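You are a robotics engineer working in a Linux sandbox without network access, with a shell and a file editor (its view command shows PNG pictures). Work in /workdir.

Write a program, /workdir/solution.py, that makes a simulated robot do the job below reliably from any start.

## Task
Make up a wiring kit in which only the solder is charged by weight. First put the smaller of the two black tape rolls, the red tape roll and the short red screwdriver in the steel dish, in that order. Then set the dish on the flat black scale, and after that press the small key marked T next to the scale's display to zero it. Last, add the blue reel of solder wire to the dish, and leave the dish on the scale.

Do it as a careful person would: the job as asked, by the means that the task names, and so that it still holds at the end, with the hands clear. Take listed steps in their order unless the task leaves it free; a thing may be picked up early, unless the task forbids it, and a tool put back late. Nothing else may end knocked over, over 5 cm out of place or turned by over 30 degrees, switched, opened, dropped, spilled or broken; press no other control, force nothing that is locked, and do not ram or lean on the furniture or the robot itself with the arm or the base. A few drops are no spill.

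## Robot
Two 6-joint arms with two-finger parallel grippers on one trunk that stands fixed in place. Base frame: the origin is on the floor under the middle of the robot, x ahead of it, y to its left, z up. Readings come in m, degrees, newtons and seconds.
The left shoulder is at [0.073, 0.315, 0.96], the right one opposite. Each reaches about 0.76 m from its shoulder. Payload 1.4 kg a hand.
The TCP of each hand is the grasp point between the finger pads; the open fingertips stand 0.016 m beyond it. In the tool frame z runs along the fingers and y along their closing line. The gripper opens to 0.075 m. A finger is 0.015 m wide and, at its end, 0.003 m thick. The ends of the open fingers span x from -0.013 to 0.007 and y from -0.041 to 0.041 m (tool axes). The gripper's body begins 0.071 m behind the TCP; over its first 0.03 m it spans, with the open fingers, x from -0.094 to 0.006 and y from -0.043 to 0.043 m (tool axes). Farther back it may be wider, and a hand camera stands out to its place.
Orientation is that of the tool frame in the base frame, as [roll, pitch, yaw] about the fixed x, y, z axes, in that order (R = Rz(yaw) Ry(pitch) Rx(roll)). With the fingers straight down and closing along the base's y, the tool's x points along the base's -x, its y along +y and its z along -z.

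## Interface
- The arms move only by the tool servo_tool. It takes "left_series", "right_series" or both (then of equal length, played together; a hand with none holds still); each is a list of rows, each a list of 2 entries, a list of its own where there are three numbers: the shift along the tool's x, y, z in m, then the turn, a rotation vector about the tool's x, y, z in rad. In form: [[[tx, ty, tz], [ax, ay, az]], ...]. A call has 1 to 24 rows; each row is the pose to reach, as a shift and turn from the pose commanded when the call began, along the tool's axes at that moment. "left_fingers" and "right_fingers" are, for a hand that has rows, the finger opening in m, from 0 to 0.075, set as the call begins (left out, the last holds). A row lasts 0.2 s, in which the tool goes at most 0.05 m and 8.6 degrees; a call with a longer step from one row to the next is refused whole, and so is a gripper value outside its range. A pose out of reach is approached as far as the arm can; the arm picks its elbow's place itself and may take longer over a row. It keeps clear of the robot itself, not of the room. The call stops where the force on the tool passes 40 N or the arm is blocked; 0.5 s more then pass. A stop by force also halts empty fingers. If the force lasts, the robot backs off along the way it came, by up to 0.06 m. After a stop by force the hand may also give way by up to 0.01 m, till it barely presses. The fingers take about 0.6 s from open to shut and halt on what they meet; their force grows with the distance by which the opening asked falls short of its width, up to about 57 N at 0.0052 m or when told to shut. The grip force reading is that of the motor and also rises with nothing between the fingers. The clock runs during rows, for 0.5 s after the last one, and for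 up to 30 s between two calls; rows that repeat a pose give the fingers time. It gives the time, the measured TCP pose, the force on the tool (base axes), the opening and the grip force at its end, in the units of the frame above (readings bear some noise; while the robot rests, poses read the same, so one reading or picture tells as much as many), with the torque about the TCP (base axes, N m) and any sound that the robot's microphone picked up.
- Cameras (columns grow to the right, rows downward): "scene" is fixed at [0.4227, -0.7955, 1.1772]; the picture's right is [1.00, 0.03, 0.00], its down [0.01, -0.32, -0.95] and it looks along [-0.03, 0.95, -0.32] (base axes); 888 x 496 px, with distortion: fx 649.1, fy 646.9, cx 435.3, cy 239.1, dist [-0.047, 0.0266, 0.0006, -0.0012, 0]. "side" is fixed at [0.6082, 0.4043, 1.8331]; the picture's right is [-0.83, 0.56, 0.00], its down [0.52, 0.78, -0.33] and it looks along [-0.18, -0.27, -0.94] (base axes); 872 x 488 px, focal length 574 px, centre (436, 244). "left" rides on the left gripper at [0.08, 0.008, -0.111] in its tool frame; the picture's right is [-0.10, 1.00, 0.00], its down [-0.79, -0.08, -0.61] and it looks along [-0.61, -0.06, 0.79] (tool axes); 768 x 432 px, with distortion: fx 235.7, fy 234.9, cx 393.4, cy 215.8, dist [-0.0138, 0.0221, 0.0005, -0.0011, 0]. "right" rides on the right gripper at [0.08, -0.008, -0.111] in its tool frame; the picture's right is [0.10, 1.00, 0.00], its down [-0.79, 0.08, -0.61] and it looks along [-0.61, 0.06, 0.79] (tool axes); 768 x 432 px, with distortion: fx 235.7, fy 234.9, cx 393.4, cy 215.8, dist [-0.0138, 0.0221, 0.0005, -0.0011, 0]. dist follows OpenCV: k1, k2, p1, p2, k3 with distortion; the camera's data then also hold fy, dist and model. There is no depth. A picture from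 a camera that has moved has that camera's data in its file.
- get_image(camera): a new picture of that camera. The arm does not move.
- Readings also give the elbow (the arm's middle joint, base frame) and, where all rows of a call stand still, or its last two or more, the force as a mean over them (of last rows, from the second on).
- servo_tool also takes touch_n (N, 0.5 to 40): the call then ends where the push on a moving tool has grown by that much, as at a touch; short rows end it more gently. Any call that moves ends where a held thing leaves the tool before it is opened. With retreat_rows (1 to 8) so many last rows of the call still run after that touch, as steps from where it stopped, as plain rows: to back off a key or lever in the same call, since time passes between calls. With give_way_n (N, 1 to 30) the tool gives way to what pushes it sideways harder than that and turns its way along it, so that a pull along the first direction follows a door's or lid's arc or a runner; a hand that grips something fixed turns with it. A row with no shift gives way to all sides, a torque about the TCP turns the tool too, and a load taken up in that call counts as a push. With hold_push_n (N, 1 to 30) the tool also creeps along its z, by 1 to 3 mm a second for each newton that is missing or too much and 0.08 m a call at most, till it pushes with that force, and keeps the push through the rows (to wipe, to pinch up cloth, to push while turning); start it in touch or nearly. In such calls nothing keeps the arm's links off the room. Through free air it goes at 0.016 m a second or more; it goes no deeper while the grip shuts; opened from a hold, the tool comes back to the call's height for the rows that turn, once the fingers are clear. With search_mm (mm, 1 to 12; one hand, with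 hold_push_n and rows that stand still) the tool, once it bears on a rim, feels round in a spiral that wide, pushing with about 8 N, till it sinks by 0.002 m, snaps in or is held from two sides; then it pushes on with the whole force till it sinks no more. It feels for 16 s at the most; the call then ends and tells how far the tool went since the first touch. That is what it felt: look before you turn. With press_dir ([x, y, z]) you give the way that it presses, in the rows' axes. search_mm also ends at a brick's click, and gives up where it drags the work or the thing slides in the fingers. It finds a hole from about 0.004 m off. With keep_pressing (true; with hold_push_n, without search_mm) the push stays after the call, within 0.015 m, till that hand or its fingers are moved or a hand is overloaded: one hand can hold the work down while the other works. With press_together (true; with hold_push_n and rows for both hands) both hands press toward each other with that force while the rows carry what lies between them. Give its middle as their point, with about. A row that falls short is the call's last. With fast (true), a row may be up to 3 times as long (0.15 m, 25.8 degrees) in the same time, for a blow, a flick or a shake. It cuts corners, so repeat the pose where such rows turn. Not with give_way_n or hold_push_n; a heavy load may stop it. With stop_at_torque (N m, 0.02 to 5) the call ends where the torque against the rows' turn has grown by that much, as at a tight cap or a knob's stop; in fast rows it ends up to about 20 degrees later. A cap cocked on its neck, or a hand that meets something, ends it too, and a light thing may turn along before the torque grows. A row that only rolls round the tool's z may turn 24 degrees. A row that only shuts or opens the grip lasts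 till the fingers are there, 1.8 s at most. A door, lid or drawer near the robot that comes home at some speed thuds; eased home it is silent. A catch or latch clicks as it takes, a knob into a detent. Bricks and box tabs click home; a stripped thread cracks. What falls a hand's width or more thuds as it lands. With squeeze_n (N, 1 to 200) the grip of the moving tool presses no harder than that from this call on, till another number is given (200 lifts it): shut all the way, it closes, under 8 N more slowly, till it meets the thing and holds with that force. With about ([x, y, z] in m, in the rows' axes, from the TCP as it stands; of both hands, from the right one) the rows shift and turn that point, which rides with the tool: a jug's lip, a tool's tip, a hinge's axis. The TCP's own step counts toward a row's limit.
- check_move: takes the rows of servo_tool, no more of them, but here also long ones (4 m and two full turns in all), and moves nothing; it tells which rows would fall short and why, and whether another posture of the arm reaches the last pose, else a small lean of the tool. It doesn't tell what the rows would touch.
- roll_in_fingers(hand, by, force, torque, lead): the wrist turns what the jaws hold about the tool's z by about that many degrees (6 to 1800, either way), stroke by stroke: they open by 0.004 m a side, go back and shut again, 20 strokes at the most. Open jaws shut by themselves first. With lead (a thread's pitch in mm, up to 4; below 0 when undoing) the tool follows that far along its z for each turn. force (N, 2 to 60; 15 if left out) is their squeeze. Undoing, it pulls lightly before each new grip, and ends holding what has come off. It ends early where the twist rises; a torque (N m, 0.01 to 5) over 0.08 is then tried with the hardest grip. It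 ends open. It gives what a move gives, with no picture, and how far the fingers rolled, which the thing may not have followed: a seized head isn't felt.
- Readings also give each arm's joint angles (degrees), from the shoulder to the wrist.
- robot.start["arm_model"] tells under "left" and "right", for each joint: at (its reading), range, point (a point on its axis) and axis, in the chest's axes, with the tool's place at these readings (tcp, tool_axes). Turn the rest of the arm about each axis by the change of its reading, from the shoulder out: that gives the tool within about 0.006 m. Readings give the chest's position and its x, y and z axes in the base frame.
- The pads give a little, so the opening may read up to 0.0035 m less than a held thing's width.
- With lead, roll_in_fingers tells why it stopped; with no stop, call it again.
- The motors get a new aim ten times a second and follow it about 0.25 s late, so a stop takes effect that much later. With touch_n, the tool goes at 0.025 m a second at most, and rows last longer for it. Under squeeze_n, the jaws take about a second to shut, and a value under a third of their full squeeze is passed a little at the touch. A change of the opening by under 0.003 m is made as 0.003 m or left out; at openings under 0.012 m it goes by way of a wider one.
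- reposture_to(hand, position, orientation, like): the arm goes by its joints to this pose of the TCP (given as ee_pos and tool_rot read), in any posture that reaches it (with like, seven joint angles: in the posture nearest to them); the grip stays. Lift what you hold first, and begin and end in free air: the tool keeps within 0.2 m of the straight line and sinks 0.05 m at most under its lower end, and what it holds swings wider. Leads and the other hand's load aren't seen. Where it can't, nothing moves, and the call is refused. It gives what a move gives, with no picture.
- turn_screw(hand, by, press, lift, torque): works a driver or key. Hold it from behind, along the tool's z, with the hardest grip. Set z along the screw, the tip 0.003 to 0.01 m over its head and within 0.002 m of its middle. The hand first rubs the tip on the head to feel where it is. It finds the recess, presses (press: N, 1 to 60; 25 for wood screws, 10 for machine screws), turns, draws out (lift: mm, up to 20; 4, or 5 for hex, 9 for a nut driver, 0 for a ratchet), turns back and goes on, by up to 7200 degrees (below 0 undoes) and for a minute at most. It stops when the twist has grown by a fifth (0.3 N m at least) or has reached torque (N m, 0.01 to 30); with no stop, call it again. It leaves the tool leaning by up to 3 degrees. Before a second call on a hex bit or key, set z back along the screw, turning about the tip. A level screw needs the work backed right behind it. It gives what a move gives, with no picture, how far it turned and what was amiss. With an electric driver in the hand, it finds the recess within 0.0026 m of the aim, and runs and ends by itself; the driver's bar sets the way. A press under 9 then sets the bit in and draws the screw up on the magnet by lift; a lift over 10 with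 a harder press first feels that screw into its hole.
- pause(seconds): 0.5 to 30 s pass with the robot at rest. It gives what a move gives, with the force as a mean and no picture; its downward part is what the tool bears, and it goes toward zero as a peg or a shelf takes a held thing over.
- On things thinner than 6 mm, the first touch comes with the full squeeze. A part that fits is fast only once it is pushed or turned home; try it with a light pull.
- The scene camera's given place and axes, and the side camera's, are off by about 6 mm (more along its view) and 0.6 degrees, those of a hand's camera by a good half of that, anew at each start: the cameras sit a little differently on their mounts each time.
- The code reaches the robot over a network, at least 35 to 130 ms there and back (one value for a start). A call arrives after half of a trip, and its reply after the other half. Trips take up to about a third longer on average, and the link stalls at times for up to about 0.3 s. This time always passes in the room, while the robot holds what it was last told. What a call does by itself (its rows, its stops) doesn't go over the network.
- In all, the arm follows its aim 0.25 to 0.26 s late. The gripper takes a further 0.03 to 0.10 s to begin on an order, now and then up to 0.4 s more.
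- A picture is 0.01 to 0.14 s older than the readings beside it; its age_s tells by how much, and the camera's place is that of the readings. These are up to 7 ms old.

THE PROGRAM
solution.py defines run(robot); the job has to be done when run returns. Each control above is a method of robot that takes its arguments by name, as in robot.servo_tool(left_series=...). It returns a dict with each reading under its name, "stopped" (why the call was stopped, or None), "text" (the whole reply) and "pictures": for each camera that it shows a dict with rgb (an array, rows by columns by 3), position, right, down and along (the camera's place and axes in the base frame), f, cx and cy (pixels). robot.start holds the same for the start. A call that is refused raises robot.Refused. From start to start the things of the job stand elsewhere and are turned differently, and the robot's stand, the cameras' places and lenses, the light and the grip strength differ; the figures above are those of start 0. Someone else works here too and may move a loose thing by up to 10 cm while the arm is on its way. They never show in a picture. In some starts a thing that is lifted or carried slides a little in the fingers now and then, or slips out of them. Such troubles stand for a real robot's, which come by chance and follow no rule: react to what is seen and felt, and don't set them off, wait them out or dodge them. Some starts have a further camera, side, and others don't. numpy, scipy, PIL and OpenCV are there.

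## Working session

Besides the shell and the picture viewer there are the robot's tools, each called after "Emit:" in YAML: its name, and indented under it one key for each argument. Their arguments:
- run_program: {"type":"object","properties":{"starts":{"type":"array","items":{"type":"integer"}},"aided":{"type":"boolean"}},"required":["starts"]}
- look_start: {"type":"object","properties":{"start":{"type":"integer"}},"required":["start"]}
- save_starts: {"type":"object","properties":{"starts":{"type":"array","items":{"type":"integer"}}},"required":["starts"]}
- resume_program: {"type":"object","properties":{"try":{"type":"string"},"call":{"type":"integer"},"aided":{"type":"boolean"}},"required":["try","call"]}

Start 0 reads:
time_s: 0.0
left_ee_pos: [0.206, 0.5173, 0.9928]
left_tool_rot: [179.4, -0.1, -179.9]
left_contact_force: [-0.3, -0.7, 0.0]
left_ft_torque: [0.02, 0.01, -0.03]
left_finger_gap: 0.075
left_gripper_force: 0.0
left_joint angles: [-48.6, 3.3, 0.0, 98.4, 78.0, 90.5, -48.4]
left_elbow: [0.083, 0.3261, 1.224]
right_ee_pos: [0.2685, -0.0396, 0.9941]
right_tool_rot: [179.5, -0.2, -179.9]
right_contact_force: [0.2, 0.2, 0.7]
right_ft_torque: [0.03, -0.02, -0.01]
right_finger_gap: 0.075
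right_gripper_force: 0.0
right_joint angles: [45.7, 20.3, 0.0, 77.5, 82.1, 89.5, 45.5]
right_elbow: [0.138, -0.22, 1.208]
chest position: [0.0001, 0.0001, 0.96]
chest axes: [[1.0, -0.0002, 0.0], [0.0002, 1.0, 0.0], [0.0, 0.0, 1.0]]
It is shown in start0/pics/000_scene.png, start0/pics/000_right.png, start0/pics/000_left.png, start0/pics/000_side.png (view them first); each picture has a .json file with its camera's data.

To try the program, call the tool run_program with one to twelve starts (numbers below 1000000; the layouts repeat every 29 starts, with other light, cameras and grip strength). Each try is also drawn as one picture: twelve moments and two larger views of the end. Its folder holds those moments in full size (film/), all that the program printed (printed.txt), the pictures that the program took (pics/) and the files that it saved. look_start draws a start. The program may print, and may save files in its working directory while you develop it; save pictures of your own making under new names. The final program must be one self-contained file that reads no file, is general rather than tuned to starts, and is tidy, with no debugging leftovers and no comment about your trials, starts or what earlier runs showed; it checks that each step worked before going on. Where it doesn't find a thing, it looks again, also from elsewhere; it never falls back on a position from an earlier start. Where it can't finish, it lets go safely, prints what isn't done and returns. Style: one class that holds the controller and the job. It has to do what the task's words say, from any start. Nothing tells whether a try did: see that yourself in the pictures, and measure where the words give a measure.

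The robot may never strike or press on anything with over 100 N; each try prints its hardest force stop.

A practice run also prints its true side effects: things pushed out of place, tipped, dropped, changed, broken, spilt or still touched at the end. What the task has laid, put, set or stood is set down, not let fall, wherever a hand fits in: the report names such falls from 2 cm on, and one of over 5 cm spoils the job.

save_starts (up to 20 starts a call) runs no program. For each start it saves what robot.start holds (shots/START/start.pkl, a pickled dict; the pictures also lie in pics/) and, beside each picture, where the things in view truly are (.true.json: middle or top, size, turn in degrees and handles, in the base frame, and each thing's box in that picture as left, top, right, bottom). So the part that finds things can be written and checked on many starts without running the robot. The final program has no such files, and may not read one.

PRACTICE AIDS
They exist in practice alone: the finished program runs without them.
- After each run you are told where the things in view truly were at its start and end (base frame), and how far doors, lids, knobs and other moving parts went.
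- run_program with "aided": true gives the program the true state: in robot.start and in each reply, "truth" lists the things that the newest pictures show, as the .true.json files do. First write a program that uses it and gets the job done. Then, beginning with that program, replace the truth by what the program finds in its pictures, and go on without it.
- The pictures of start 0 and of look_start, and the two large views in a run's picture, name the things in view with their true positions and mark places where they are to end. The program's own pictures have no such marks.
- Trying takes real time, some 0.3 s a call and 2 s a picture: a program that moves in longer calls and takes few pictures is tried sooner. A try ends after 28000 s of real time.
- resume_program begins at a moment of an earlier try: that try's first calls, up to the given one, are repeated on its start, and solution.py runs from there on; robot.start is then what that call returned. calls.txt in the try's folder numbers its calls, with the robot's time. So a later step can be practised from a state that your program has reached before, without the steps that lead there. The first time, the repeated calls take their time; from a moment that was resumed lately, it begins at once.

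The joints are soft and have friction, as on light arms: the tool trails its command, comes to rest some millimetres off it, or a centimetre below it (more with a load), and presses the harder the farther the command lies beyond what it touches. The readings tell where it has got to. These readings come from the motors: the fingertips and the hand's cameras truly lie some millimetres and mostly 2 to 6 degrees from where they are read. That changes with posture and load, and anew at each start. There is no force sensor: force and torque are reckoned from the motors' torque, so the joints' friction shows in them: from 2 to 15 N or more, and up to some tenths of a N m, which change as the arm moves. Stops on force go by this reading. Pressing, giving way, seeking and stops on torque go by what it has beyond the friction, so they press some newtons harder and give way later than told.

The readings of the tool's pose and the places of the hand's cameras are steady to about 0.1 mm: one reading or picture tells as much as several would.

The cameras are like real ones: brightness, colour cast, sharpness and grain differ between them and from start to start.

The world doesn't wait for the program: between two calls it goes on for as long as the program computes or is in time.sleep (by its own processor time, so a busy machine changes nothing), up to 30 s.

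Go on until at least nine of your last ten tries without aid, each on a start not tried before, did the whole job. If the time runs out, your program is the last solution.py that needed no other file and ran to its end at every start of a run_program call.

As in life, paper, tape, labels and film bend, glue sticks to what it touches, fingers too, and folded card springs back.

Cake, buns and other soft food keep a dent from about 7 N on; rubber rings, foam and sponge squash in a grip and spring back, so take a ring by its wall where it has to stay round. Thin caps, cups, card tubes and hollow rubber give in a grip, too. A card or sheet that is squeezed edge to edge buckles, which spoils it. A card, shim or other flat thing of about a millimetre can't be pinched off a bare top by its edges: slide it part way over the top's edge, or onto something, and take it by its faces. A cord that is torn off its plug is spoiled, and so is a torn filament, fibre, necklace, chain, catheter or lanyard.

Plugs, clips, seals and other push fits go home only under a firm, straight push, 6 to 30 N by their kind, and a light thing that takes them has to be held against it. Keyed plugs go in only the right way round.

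```bash
cd /workdir; ls -laR . | head -50; for f in start0/pics/*.json; do echo $f; cat $f; echo; done; nproc; free -g; python3 -V; pip list 2>/dev/null
```

```text
.:
total 16
drwxr-xr-x  4 agent agent 4096 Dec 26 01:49 .
drwxr-xr-x 22 root  root  4096 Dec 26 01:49 ..
drwxr-xr-x  2 agent agent 4096 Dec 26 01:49 pics
drwxr-xr-x  3 agent agent 4096 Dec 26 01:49 start0

./pics:
total 8
drwxr-xr-x 2 agent agent 4096 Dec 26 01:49 .
drwxr-xr-x 4 agent agent 4096 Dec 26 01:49 ..

./start0:
total 12
drwxr-xr-x 3 agent agent 4096 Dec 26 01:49 .
drwxr-xr-x 4 agent agent 4096 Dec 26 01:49 ..
drwxr-xr-x 2 agent agent 4096 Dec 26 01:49 pics

./start0/pics:
total 2128
drwxr-xr-x 2 agent agent   4096 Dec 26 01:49 .
drwxr-xr-x 3 agent agent   4096 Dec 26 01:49 ..
-rw-r--r-- 1 agent agent    277 Jan  1  1970 000_left.json
-rw-r--r-- 1 agent agent 471169 Jan  1  1970 000_left.png
-rw-r--r-- 1 agent agent    277 Jan  1  1970 000_right.json
-rw-r--r-- 1 agent agent 444093 Jan  1  1970 000_right.png
-rw-r--r-- 1 agent agent    276 Jan  1  1970 000_scene.json
-rw-r--r-- 1 agent agent 568656 Jan  1  1970 000_scene.png
-rw-r--r-- 1 agent agent    197 Jan  1  1970 000_side.json
-rw-r--r-- 1 agent agent 659549 Jan  1  1970 000_side.png
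start0/pics/000_left.json
{"position": [0.1255, 0.5251, 1.1037], "right": [0.0956, 0.9954, 0.0105], "down": [0.7888, -0.0822, 0.6091], "along": [0.6071, -0.0499, -0.793], "f": 235.7, "cx": 393.4, "cy": 215.8, "fy": 234.9, "dist": [-0.0138, 0.0221, 0.0005, -0.0011, 0], "model": "radial", "age_s": 0.029}
start0/pics/000_right.json
{"position": [0.1891, -0.0496, 1.1054], "right": [-0.0993, 0.9951, 0.009], "down": [0.7899, 0.0733, 0.6088], "along": [0.6051, 0.0676, -0.7933], "f": 235.7, "cx": 393.4, "cy": 215.8, "fy": 234.9, "dist": [-0.0138, 0.0221, 0.0005, -0.0011, 0], "model": "radial", "age_s": 0.037}
start0/pics/000_scene.json
{"position": [0.4227, -0.7955, 1.1772], "right": [0.9995, 0.0324, 0.0], "down": [0.0104, -0.3192, -0.9476], "along": [-0.0307, 0.9471, -0.3194], "f": 649.1, "cx": 435.3, "cy": 239.1, "fy": 646.9, "dist": [-0.047, 0.0266, 0.0006, -0.0012, 0], "model": "radial", "age_s": 0.052}
start0/pics/000_side.json
{"position": [0.6082, 0.4043, 1.8331], "right": [-0.8312, 0.556, 0.0], "down": [0.5248, 0.7844, -0.3306], "along": [-0.1838, -0.2748, -0.9438], "f": 574.1, "cx": 436.0, "cy": 244.0, "age_s": 0.024}
2
               total        used        free      shared  buff/cache   available
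Mem:               3           0           3           0           0           3
Swap:              0           0           0
Python 3.13.15
```

View /workdir/start0/pics/000_scene.png

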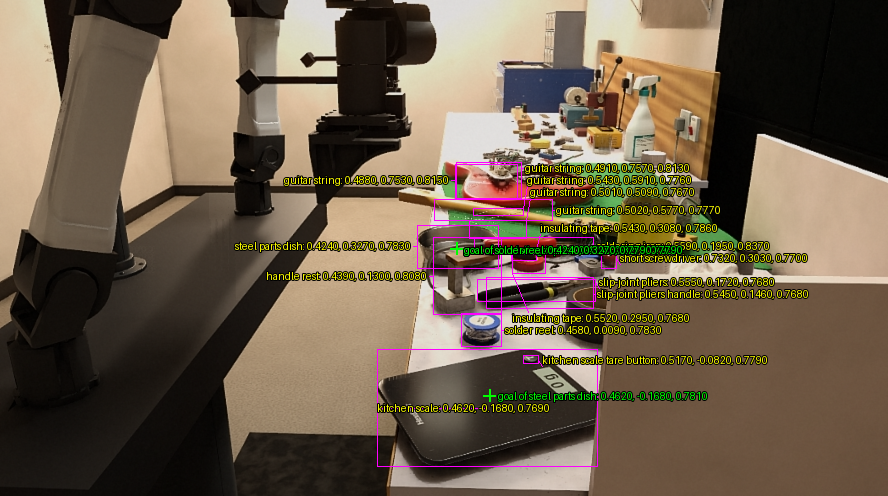

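View /workdir/start0/pics/000_right.png

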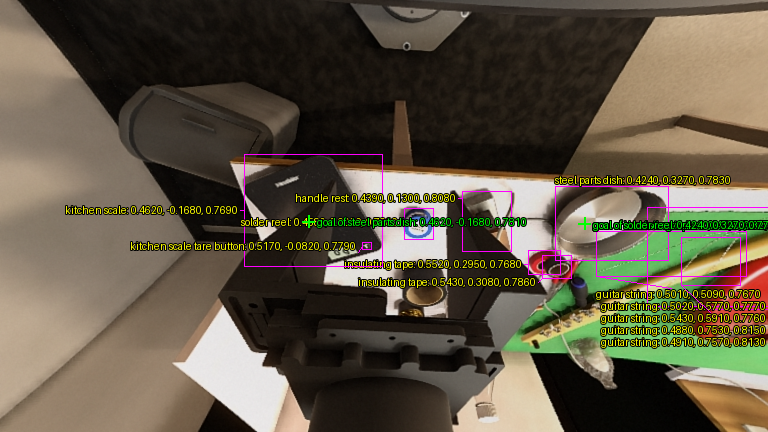

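View /workdir/start0/pics/000_left.png

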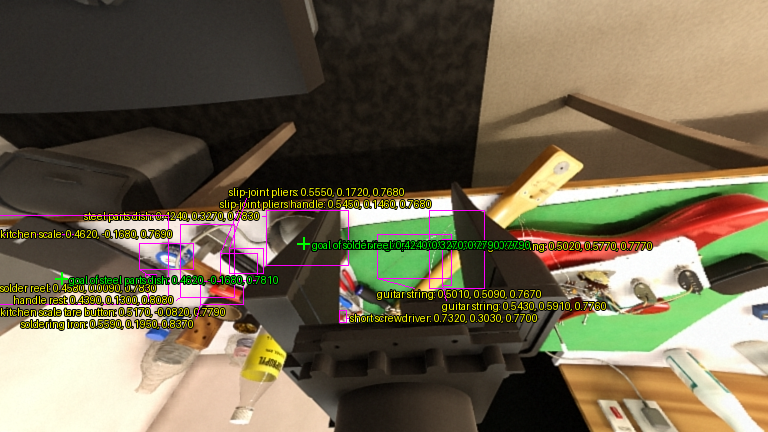

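View /workdir/start0/pics/000_side.png

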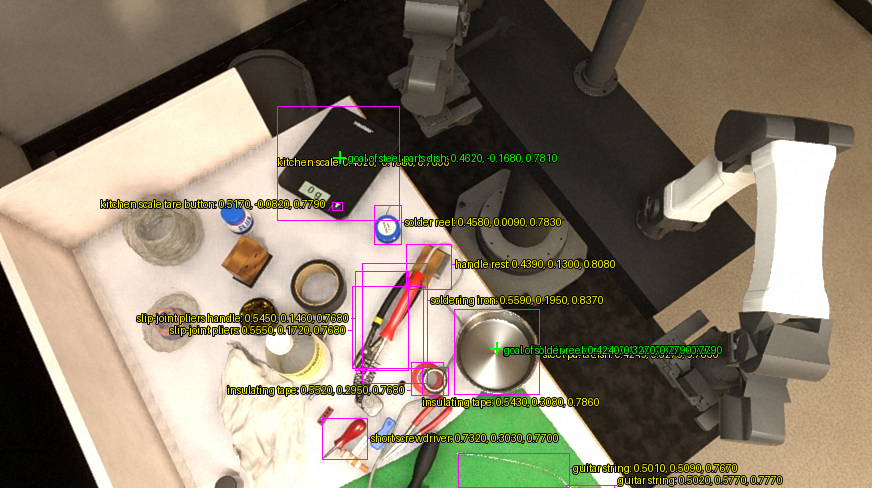

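Emit:
save_starts:
  starts: [0,1,2,3,4,5,6,7,8,9,10,11,12,13,14,15,16,17,18,19]

```text
shots/0: start.pkl, pics/000_scene.true.json, pics/000_right.true.json, pics/000_left.true.json, pics/000_side.true.json
shots/1: start.pkl, pics/000_scene.true.json, pics/000_right.true.json, pics/000_left.true.json, pics/000_side.true.json
shots/2: start.pkl, pics/000_scene.true.json, pics/000_right.true.json, pics/000_left.true.json, pics/000_side.true.json
shots/3: start.pkl, pics/000_scene.true.json, pics/000_right.true.json, pics/000_left.true.json, pics/000_side.true.json
shots/4: start.pkl, pics/000_scene.true.json, pics/000_right.true.json, pics/000_left.true.json, pics/000_side.true.json
shots/5: start.pkl, pics/000_scene.true.json, pics/000_right.true.json, pics/000_left.true.json, pics/000_side.true.json
shots/6: start.pkl, pics/000_scene.true.json, pics/000_right.true.json, pics/000_left.true.json, pics/000_side.true.json
shots/7: start.pkl, pics/000_scene.true.json, pics/000_right.true.json, pics/000_left.true.json, pics/000_side.true.json
shots/8: start.pkl, pics/000_scene.true.json, pics/000_right.true.json, pics/000_left.true.json, pics/000_side.true.json
shots/9: start.pkl, pics/000_scene.true.json, pics/000_right.true.json, pics/000_left.true.json, pics/000_side.true.json
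shots/10: start.pkl, pics/000_scene.true.json, pics/000_right.true.json, pics/000_left.true.json, pics/000_side.true.json
shots/11: start.pkl, pics/000_scene.true.json, pics/000_right.true.json, pics/000_left.true.json, pics/000_side.true.json
shots/12: start.pkl, pics/000_scene.true.json, pics/000_right.true.json, pics/000_left.true.json, pics/000_side.true.json
shots/13: start.pkl, pics/000_scene.true.json, pics/000_right.true.json, pics/000_left.true.json, pics/000_side.true.json
shots/14: start.pkl, pics/000_scene.true.json, pics/000_right.true.json, pics/000_left.true.json, pics/000_side.true.json
shots/15: start.pkl, pics/000_scene.true.json, pics/000_right.true.json, pics/000_left.true.json, pics/000_side.true.json
shots/16: start.pkl, pics/000_scene.true.json, pics/000_right.true.json, pics/000_left.true.json, pics/000_side.true.json
shots/17: start.pkl, pics/000_scene.true.json, pics/000_right.true.json, pics/000_left.true.json, pics/000_side.true.json
shots/18: start.pkl, pics/000_scene.true.json, pics/000_right.true.json, pics/000_left.true.json, pics/000_side.true.json
shots/19: start.pkl, pics/000_scene.true.json, pics/000_right.true.json, pics/000_left.true.json, pics/000_side.true.json
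```

```bash
cd /workdir; python3 -c "
import numpy, scipy, cv2, PIL
print(numpy.__version__, scipy.__version__, cv2.__version__, PIL.__version__)
import pkgutil
print([m.name for m in pkgutil.iter_modules() if 'site-packages' in str(m.module_finder) or 'dist-packages' in str(m.module_finder)])
"; which gcc g++ cc; lscpu | head -30; df -h /workdir
```

```text
2.3.5 1.16.1 4.12.0 12.3.0
['OpenGL', 'PIL', 'absl', 'etils', 'fsspec', 'glfw', 'importlib_resources', 'mujoco', 'numpy', 'scipy', 'typing_extensions', 'zipp']
Filesystem      Size  Used Avail Use% Mounted on
/dev/vda        252G  1.5G   80G   2% /which: no gcc in (/usr/local/sbin:/usr/local/bin:/usr/sbin:/usr/bin:/sbin:/bin)
which: no g++ in (/usr/local/sbin:/usr/local/bin:/usr/sbin:/usr/bin:/sbin:/bin)
which: no cc in (/usr/local/sbin:/usr/local/bin:/usr/sbin:/usr/bin:/sbin:/bin)
bash: lscpu: command not found
```

Emit:
save_starts:
  starts: [20,21,22,23,24,25,26,27,28]

```text
shots/20: start.pkl, pics/000_scene.true.json, pics/000_right.true.json, pics/000_left.true.json, pics/000_side.true.json
shots/21: start.pkl, pics/000_scene.true.json, pics/000_right.true.json, pics/000_left.true.json, pics/000_side.true.json
shots/22: start.pkl, pics/000_scene.true.json, pics/000_right.true.json, pics/000_left.true.json, pics/000_side.true.json
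shots/23: start.pkl, pics/000_scene.true.json, pics/000_right.true.json, pics/000_left.true.json, pics/000_side.true.json
shots/24: start.pkl, pics/000_scene.true.json, pics/000_right.true.json, pics/000_left.true.json, pics/000_side.true.json
shots/25: start.pkl, pics/000_scene.true.json, pics/000_right.true.json, pics/000_left.true.json, pics/000_side.true.json
shots/26: start.pkl, pics/000_scene.true.json, pics/000_right.true.json, pics/000_left.true.json, pics/000_side.true.json
shots/27: start.pkl, pics/000_scene.true.json, pics/000_right.true.json, pics/000_left.true.json, pics/000_side.true.json
shots/28: start.pkl, pics/000_scene.true.json, pics/000_right.true.json, pics/000_left.true.json, pics/000_side.true.json
```

```bash
cd /workdir; ls shots/0 shots/0/pics; cat shots/0/pics/000_side.true.json; echo; python3 -c "
import pickle
d=pickle.load(open('shots/0/start.pkl','rb'))
for k,v in d.items():
    if k=='pictures':
        for c,p in v.items(): print(c,{a:(b.shape if hasattr(b,'shape') else b) for a,b in p.items()})
    else: print(k,':',v)
"
```

```text
shots/0:
pics
start.pkl

shots/0/pics:
000_left.json
000_left.png
000_left.true.json
000_right.json
000_right.png
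000_right.true.json
000_scene.json
000_scene.png
000_scene.true.json
000_side.json
000_side.png
000_side.true.json
{"time_s": 0.0, "things": [{"name": "insulating tape", "centre": [0.543, 0.308, 0.786], "size": [0.046, 0.046, 0.019], "yaw": -90.0, "tilt": 0, "foot_top_z": [0.776, 0.795], "box": [422, 367, 448, 395]}, {"name": "steel parts dish", "centre": [0.424, 0.327, 0.783], "size": [0.15, 0.146, 0.042], "yaw": -92.0, "tilt": 2, "foot_top_z": [0.758, 0.807], "box": [454, 309, 539, 394]}, {"name": "insulating tape", "centre": [0.552, 0.295, 0.768], "size": [0.057, 0.057, 0.016], "yaw": -90.0, "tilt": 0, "foot_top_z": [0.76, 0.776], "box": [411, 362, 443, 395]}, {"name": "short screwdriver", "centre": [0.732, 0.303, 0.77], "size": [0.027, 0.027, 0.094], "yaw": -99.0, "tilt": 83, "foot_top_z": [0.747, 0.793], "box": [322, 418, 367, 459]}, {"name": "kitchen scale", "centre": [0.462, -0.168, 0.769], "size": [0.17, 0.22, 0.018], "yaw": 115.0, "tilt": 0, "foot_top_z": [0.76, 0.778], "box": [277, 106, 399, 220]}, {"name": "kitchen scale tare button", "centre": [0.517, -0.082, 0.779], "handles": [[0.517, -0.082, 0.781]], "moves": "slides", "axis": [0.0, 0.0, -1.0], "now": -0.0, "shut_open": [0.0, 0.002], "box": [332, 202, 342, 210]}, {"name": "solder reel", "centre": [0.458, 0.009, 0.783], "size": [0.061, 0.052, 0.046], "yaw": -106.0, "tilt": 0, "foot_top_z": [0.76, 0.806], "box": [374, 205, 401, 244]}, {"name": "handle rest", "centre": [0.439, 0.13, 0.808], "size": [0.094, 0.048, 0.096], "yaw": -152.0, "tilt": 0, "foot_top_z": [0.76, 0.856], "box": [406, 244, 451, 289]}, {"name": "guitar string", "centre": [0.501, 0.509, 0.767], "corners": [[0.581, 0.428, 0.763], [0.449, 0.606, 0.767], [0.449, 0.606, 0.767], [0.581, 0.428, 0.763]], "top_z": 0.77, "box": [458, 453, 569, 487]},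 {"name": "guitar string", "centre": [0.502, 0.577, 0.777], "corners": [[0.65, 0.556, 0.764], [0.371, 0.64, 0.795], [0.371, 0.64, 0.795], [0.65, 0.556, 0.764]], "top_z": 0.795, "box": [566, 485, 614, 488]}, {"name": "soldering iron", "centre": [0.559, 0.195, 0.837], "size": [0.218, 0.025, 0.025], "yaw": 28.0, "tilt": 8, "foot_top_z": [0.809, 0.865], "box": [362, 263, 427, 383]}, {"name": "slip-joint pliers handle", "centre": [0.545, 0.146, 0.768], "moves": "turns", "axis": [0.0, 0.0, 1.0], "pivot": [0.619, 0.194, 0.76], "now": 0.0, "shut_open": [0.0, 28.0], "box": [355, 271, 408, 370]}, {"name": "guitar string", "centre": [0.543, 0.591, 0.776], "corners": [[0.615, 0.576, 0.765], [0.454, 0.591, 0.77], [0.454, 0.591, 0.77], [0.622, 0.566, 0.763]], "top_z": 0.786}, {"name": "guitar string", "centre": [0.488, 0.753, 0.815], "corners": [[0.572, 0.826, 0.833], [0.572, 0.826, 0.833], [0.396, 0.705, 0.763], [0.396, 0.705, 0.763]], "top_z": 0.843}, {"name": "slip-joint pliers", "centre": [0.555, 0.172, 0.768], "size": [0.205, 0.036, 0.016], "yaw": -155.0, "tilt": 0, "foot_top_z": [0.76, 0.776], "box": [352, 286, 423, 368]}, {"name": "guitar string", "centre": [0.491, 0.757, 0.813], "corners": [[0.581, 0.803, 0.815], [0.581, 0.803, 0.815], [0.397, 0.714, 0.763], [0.397, 0.714, 0.763]], "top_z": 0.852}]}
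stopped : None
text : time_s: 0.0
left_ee_pos: [0.206, 0.5173, 0.9928]
left_tool_rot: [179.4, -0.1, -179.9]
left_contact_force: [-0.3, -0.7, 0.0]
left_ft_torque: [0.02, 0.01, -0.03]
left_finger_gap: 0.075
left_gripper_force: 0.0
left_joint angles: [-48.6, 3.3, 0.0, 98.4, 78.0, 90.5, -48.4]
left_elbow: [0.083, 0.3261, 1.224]
right_ee_pos: [0.2685, -0.0396, 0.9941]
right_tool_rot: [179.5, -0.2, -179.9]
right_contact_force: [0.2, 0.2, 0.7]
right_ft_torque: [0.03, -0.02, -0.01]
right_finger_gap: 0.075
right_gripper_force: 0.0
right_joint angles: [45.7, 20.3, 0.0, 77.5, 82.1, 89.5, 45.5]
right_elbow: [0.138, -0.22, 1.208]
chest position: [0.0001, 0.0001, 0.96]
chest axes: [[1.0, -0.0002, 0.0], [0.0002, 1.0, 0.0], [0.0, 0.0, 1.0]]
time_s : 0.0
left_ee_pos : [0.206, 0.5173, 0.9928]
left_tool_rot : [179.4, -0.1, -179.9]
left_contact_force : [-0.3, -0.7, 0.0]
left_ft_torque : [0.02, 0.01, -0.03]
left_finger_gap : 0.075
left_gripper_force : 0.0
left_joint angles : [-48.6, 3.3, 0.0, 98.4, 78.0, 90.5, -48.4]
left_elbow : [0.083, 0.3261, 1.224]
right_ee_pos : [0.2685, -0.0396, 0.9941]
right_tool_rot : [179.5, -0.2, -179.9]
right_contact_force : [0.2, 0.2, 0.7]
right_ft_torque : [0.03, -0.02, -0.01]
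right_finger_gap : 0.075
right_gripper_force : 0.0
right_joint angles : [45.7, 20.3, 0.0, 77.5, 82.1, 89.5, 45.5]
right_elbow : [0.138, -0.22, 1.208]
chest position : [0.0001, 0.0001, 0.96]
chest axes : [[1.0, -0.0002, 0.0], [0.0002, 1.0, 0.0], [0.0, 0.0, 1.0]]
scene {'position': (3,), 'right': (3,), 'down': (3,), 'along': (3,), 'f': 649.1, 'cx': 435.3, 'cy': 239.1, 'fy': 646.9, 'dist': (5,), 'model': 'radial', 'age_s': 0.052, 'rgb': (496, 888, 3)}
right {'position': (3,), 'right': (3,), 'down': (3,), 'along': (3,), 'f': 235.7, 'cx': 393.4, 'cy': 215.8, 'fy': 234.9, 'dist': (5,), 'model': 'radial', 'age_s': 0.037, 'rgb': (432, 768, 3)}
left {'position': (3,), 'right': (3,), 'down': (3,), 'along': (3,), 'f': 235.7, 'cx': 393.4, 'cy': 215.8, 'fy': 234.9, 'dist': (5,), 'model': 'radial', 'age_s': 0.029, 'rgb': (432, 768, 3)}
side {'position': (3,), 'right': (3,), 'down': (3,), 'along': (3,), 'f': 574.1, 'cx': 436.0, 'cy': 244.0, 'age_s': 0.024, 'rgb': (488, 872, 3)}
arm_model : {'left': {'at': [-48.58, 3.26, 0.0, 98.38, 77.96, 90.51, -48.44], 'range': [[-148.0, 173.0], [-88.0, 118.0], [0.0, 0.0], [2.0, 175.0], [-88.0, 88.0], [2.0, 178.0], [-118.0, 118.0]], 'point': [[0.06, 0.3, -0.0409], [0.0732, 0.315, 0.0], [0.0732, 0.315, 0.0], [0.0832, 0.3262, 0.2636], [0.2499, 0.5153, 0.2729], [0.2764, 0.5453, 0.1992], [0.2502, 0.5161, 0.1636]], 'axis': [[0.0, 0.0, -1.0], [-0.7499, 0.6615, 0.0], [0.0, 0.0, 0.0], [-0.7499, 0.6615, 0.0], [-0.7499, 0.6615, 0.0], [0.6615, 0.7499, 0.007], [0.0021, -0.0112, 0.9999]], 'slides': [False, False, False, False, False, False, False], 'tcp': [0.2059, 0.5174, 0.0327], 'tool_axes': [[-1.0, -0.0025, 0.002], [-0.0025, 0.9999, 0.0112], [-0.0021, 0.0112, -0.9999]]}, 'right': {'at': [45.66, 20.26, 0.0, 77.48, 82.07, 89.49, 45.5], 'range': [[-148.0, 173.0],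 [-88.0, 118.0], [0.0, 0.0], [2.0, 175.0], [-88.0, 88.0], [2.0, 178.0], [-118.0, 118.0]], 'point': [[0.06, -0.3, -0.0409], [0.074, -0.2857, 0.0], [0.074, -0.2857, 0.0], [0.1379, -0.2203, 0.2477], [0.3132, -0.0409, 0.2741], [0.341, -0.0125, 0.2002], [0.3133, -0.0404, 0.1648]], 'axis': [[0.0, 0.0, 1.0], [-0.7152, 0.699, 0.0], [0.0, 0.0, 0.0], [-0.7152, 0.699, 0.0], [-0.7152, 0.699, 0.0], [-0.699, -0.7152, -0.0033], [-0.004, 0.0086, -1.0]], 'slides': [False, False, False, False, False, False, False], 'tcp': [0.2687, -0.0394, 0.034], 'tool_axes': [[-1.0, -0.0027, 0.004], [-0.0027, 1.0, 0.0086], [-0.004, 0.0086, -1.0]]}}
```

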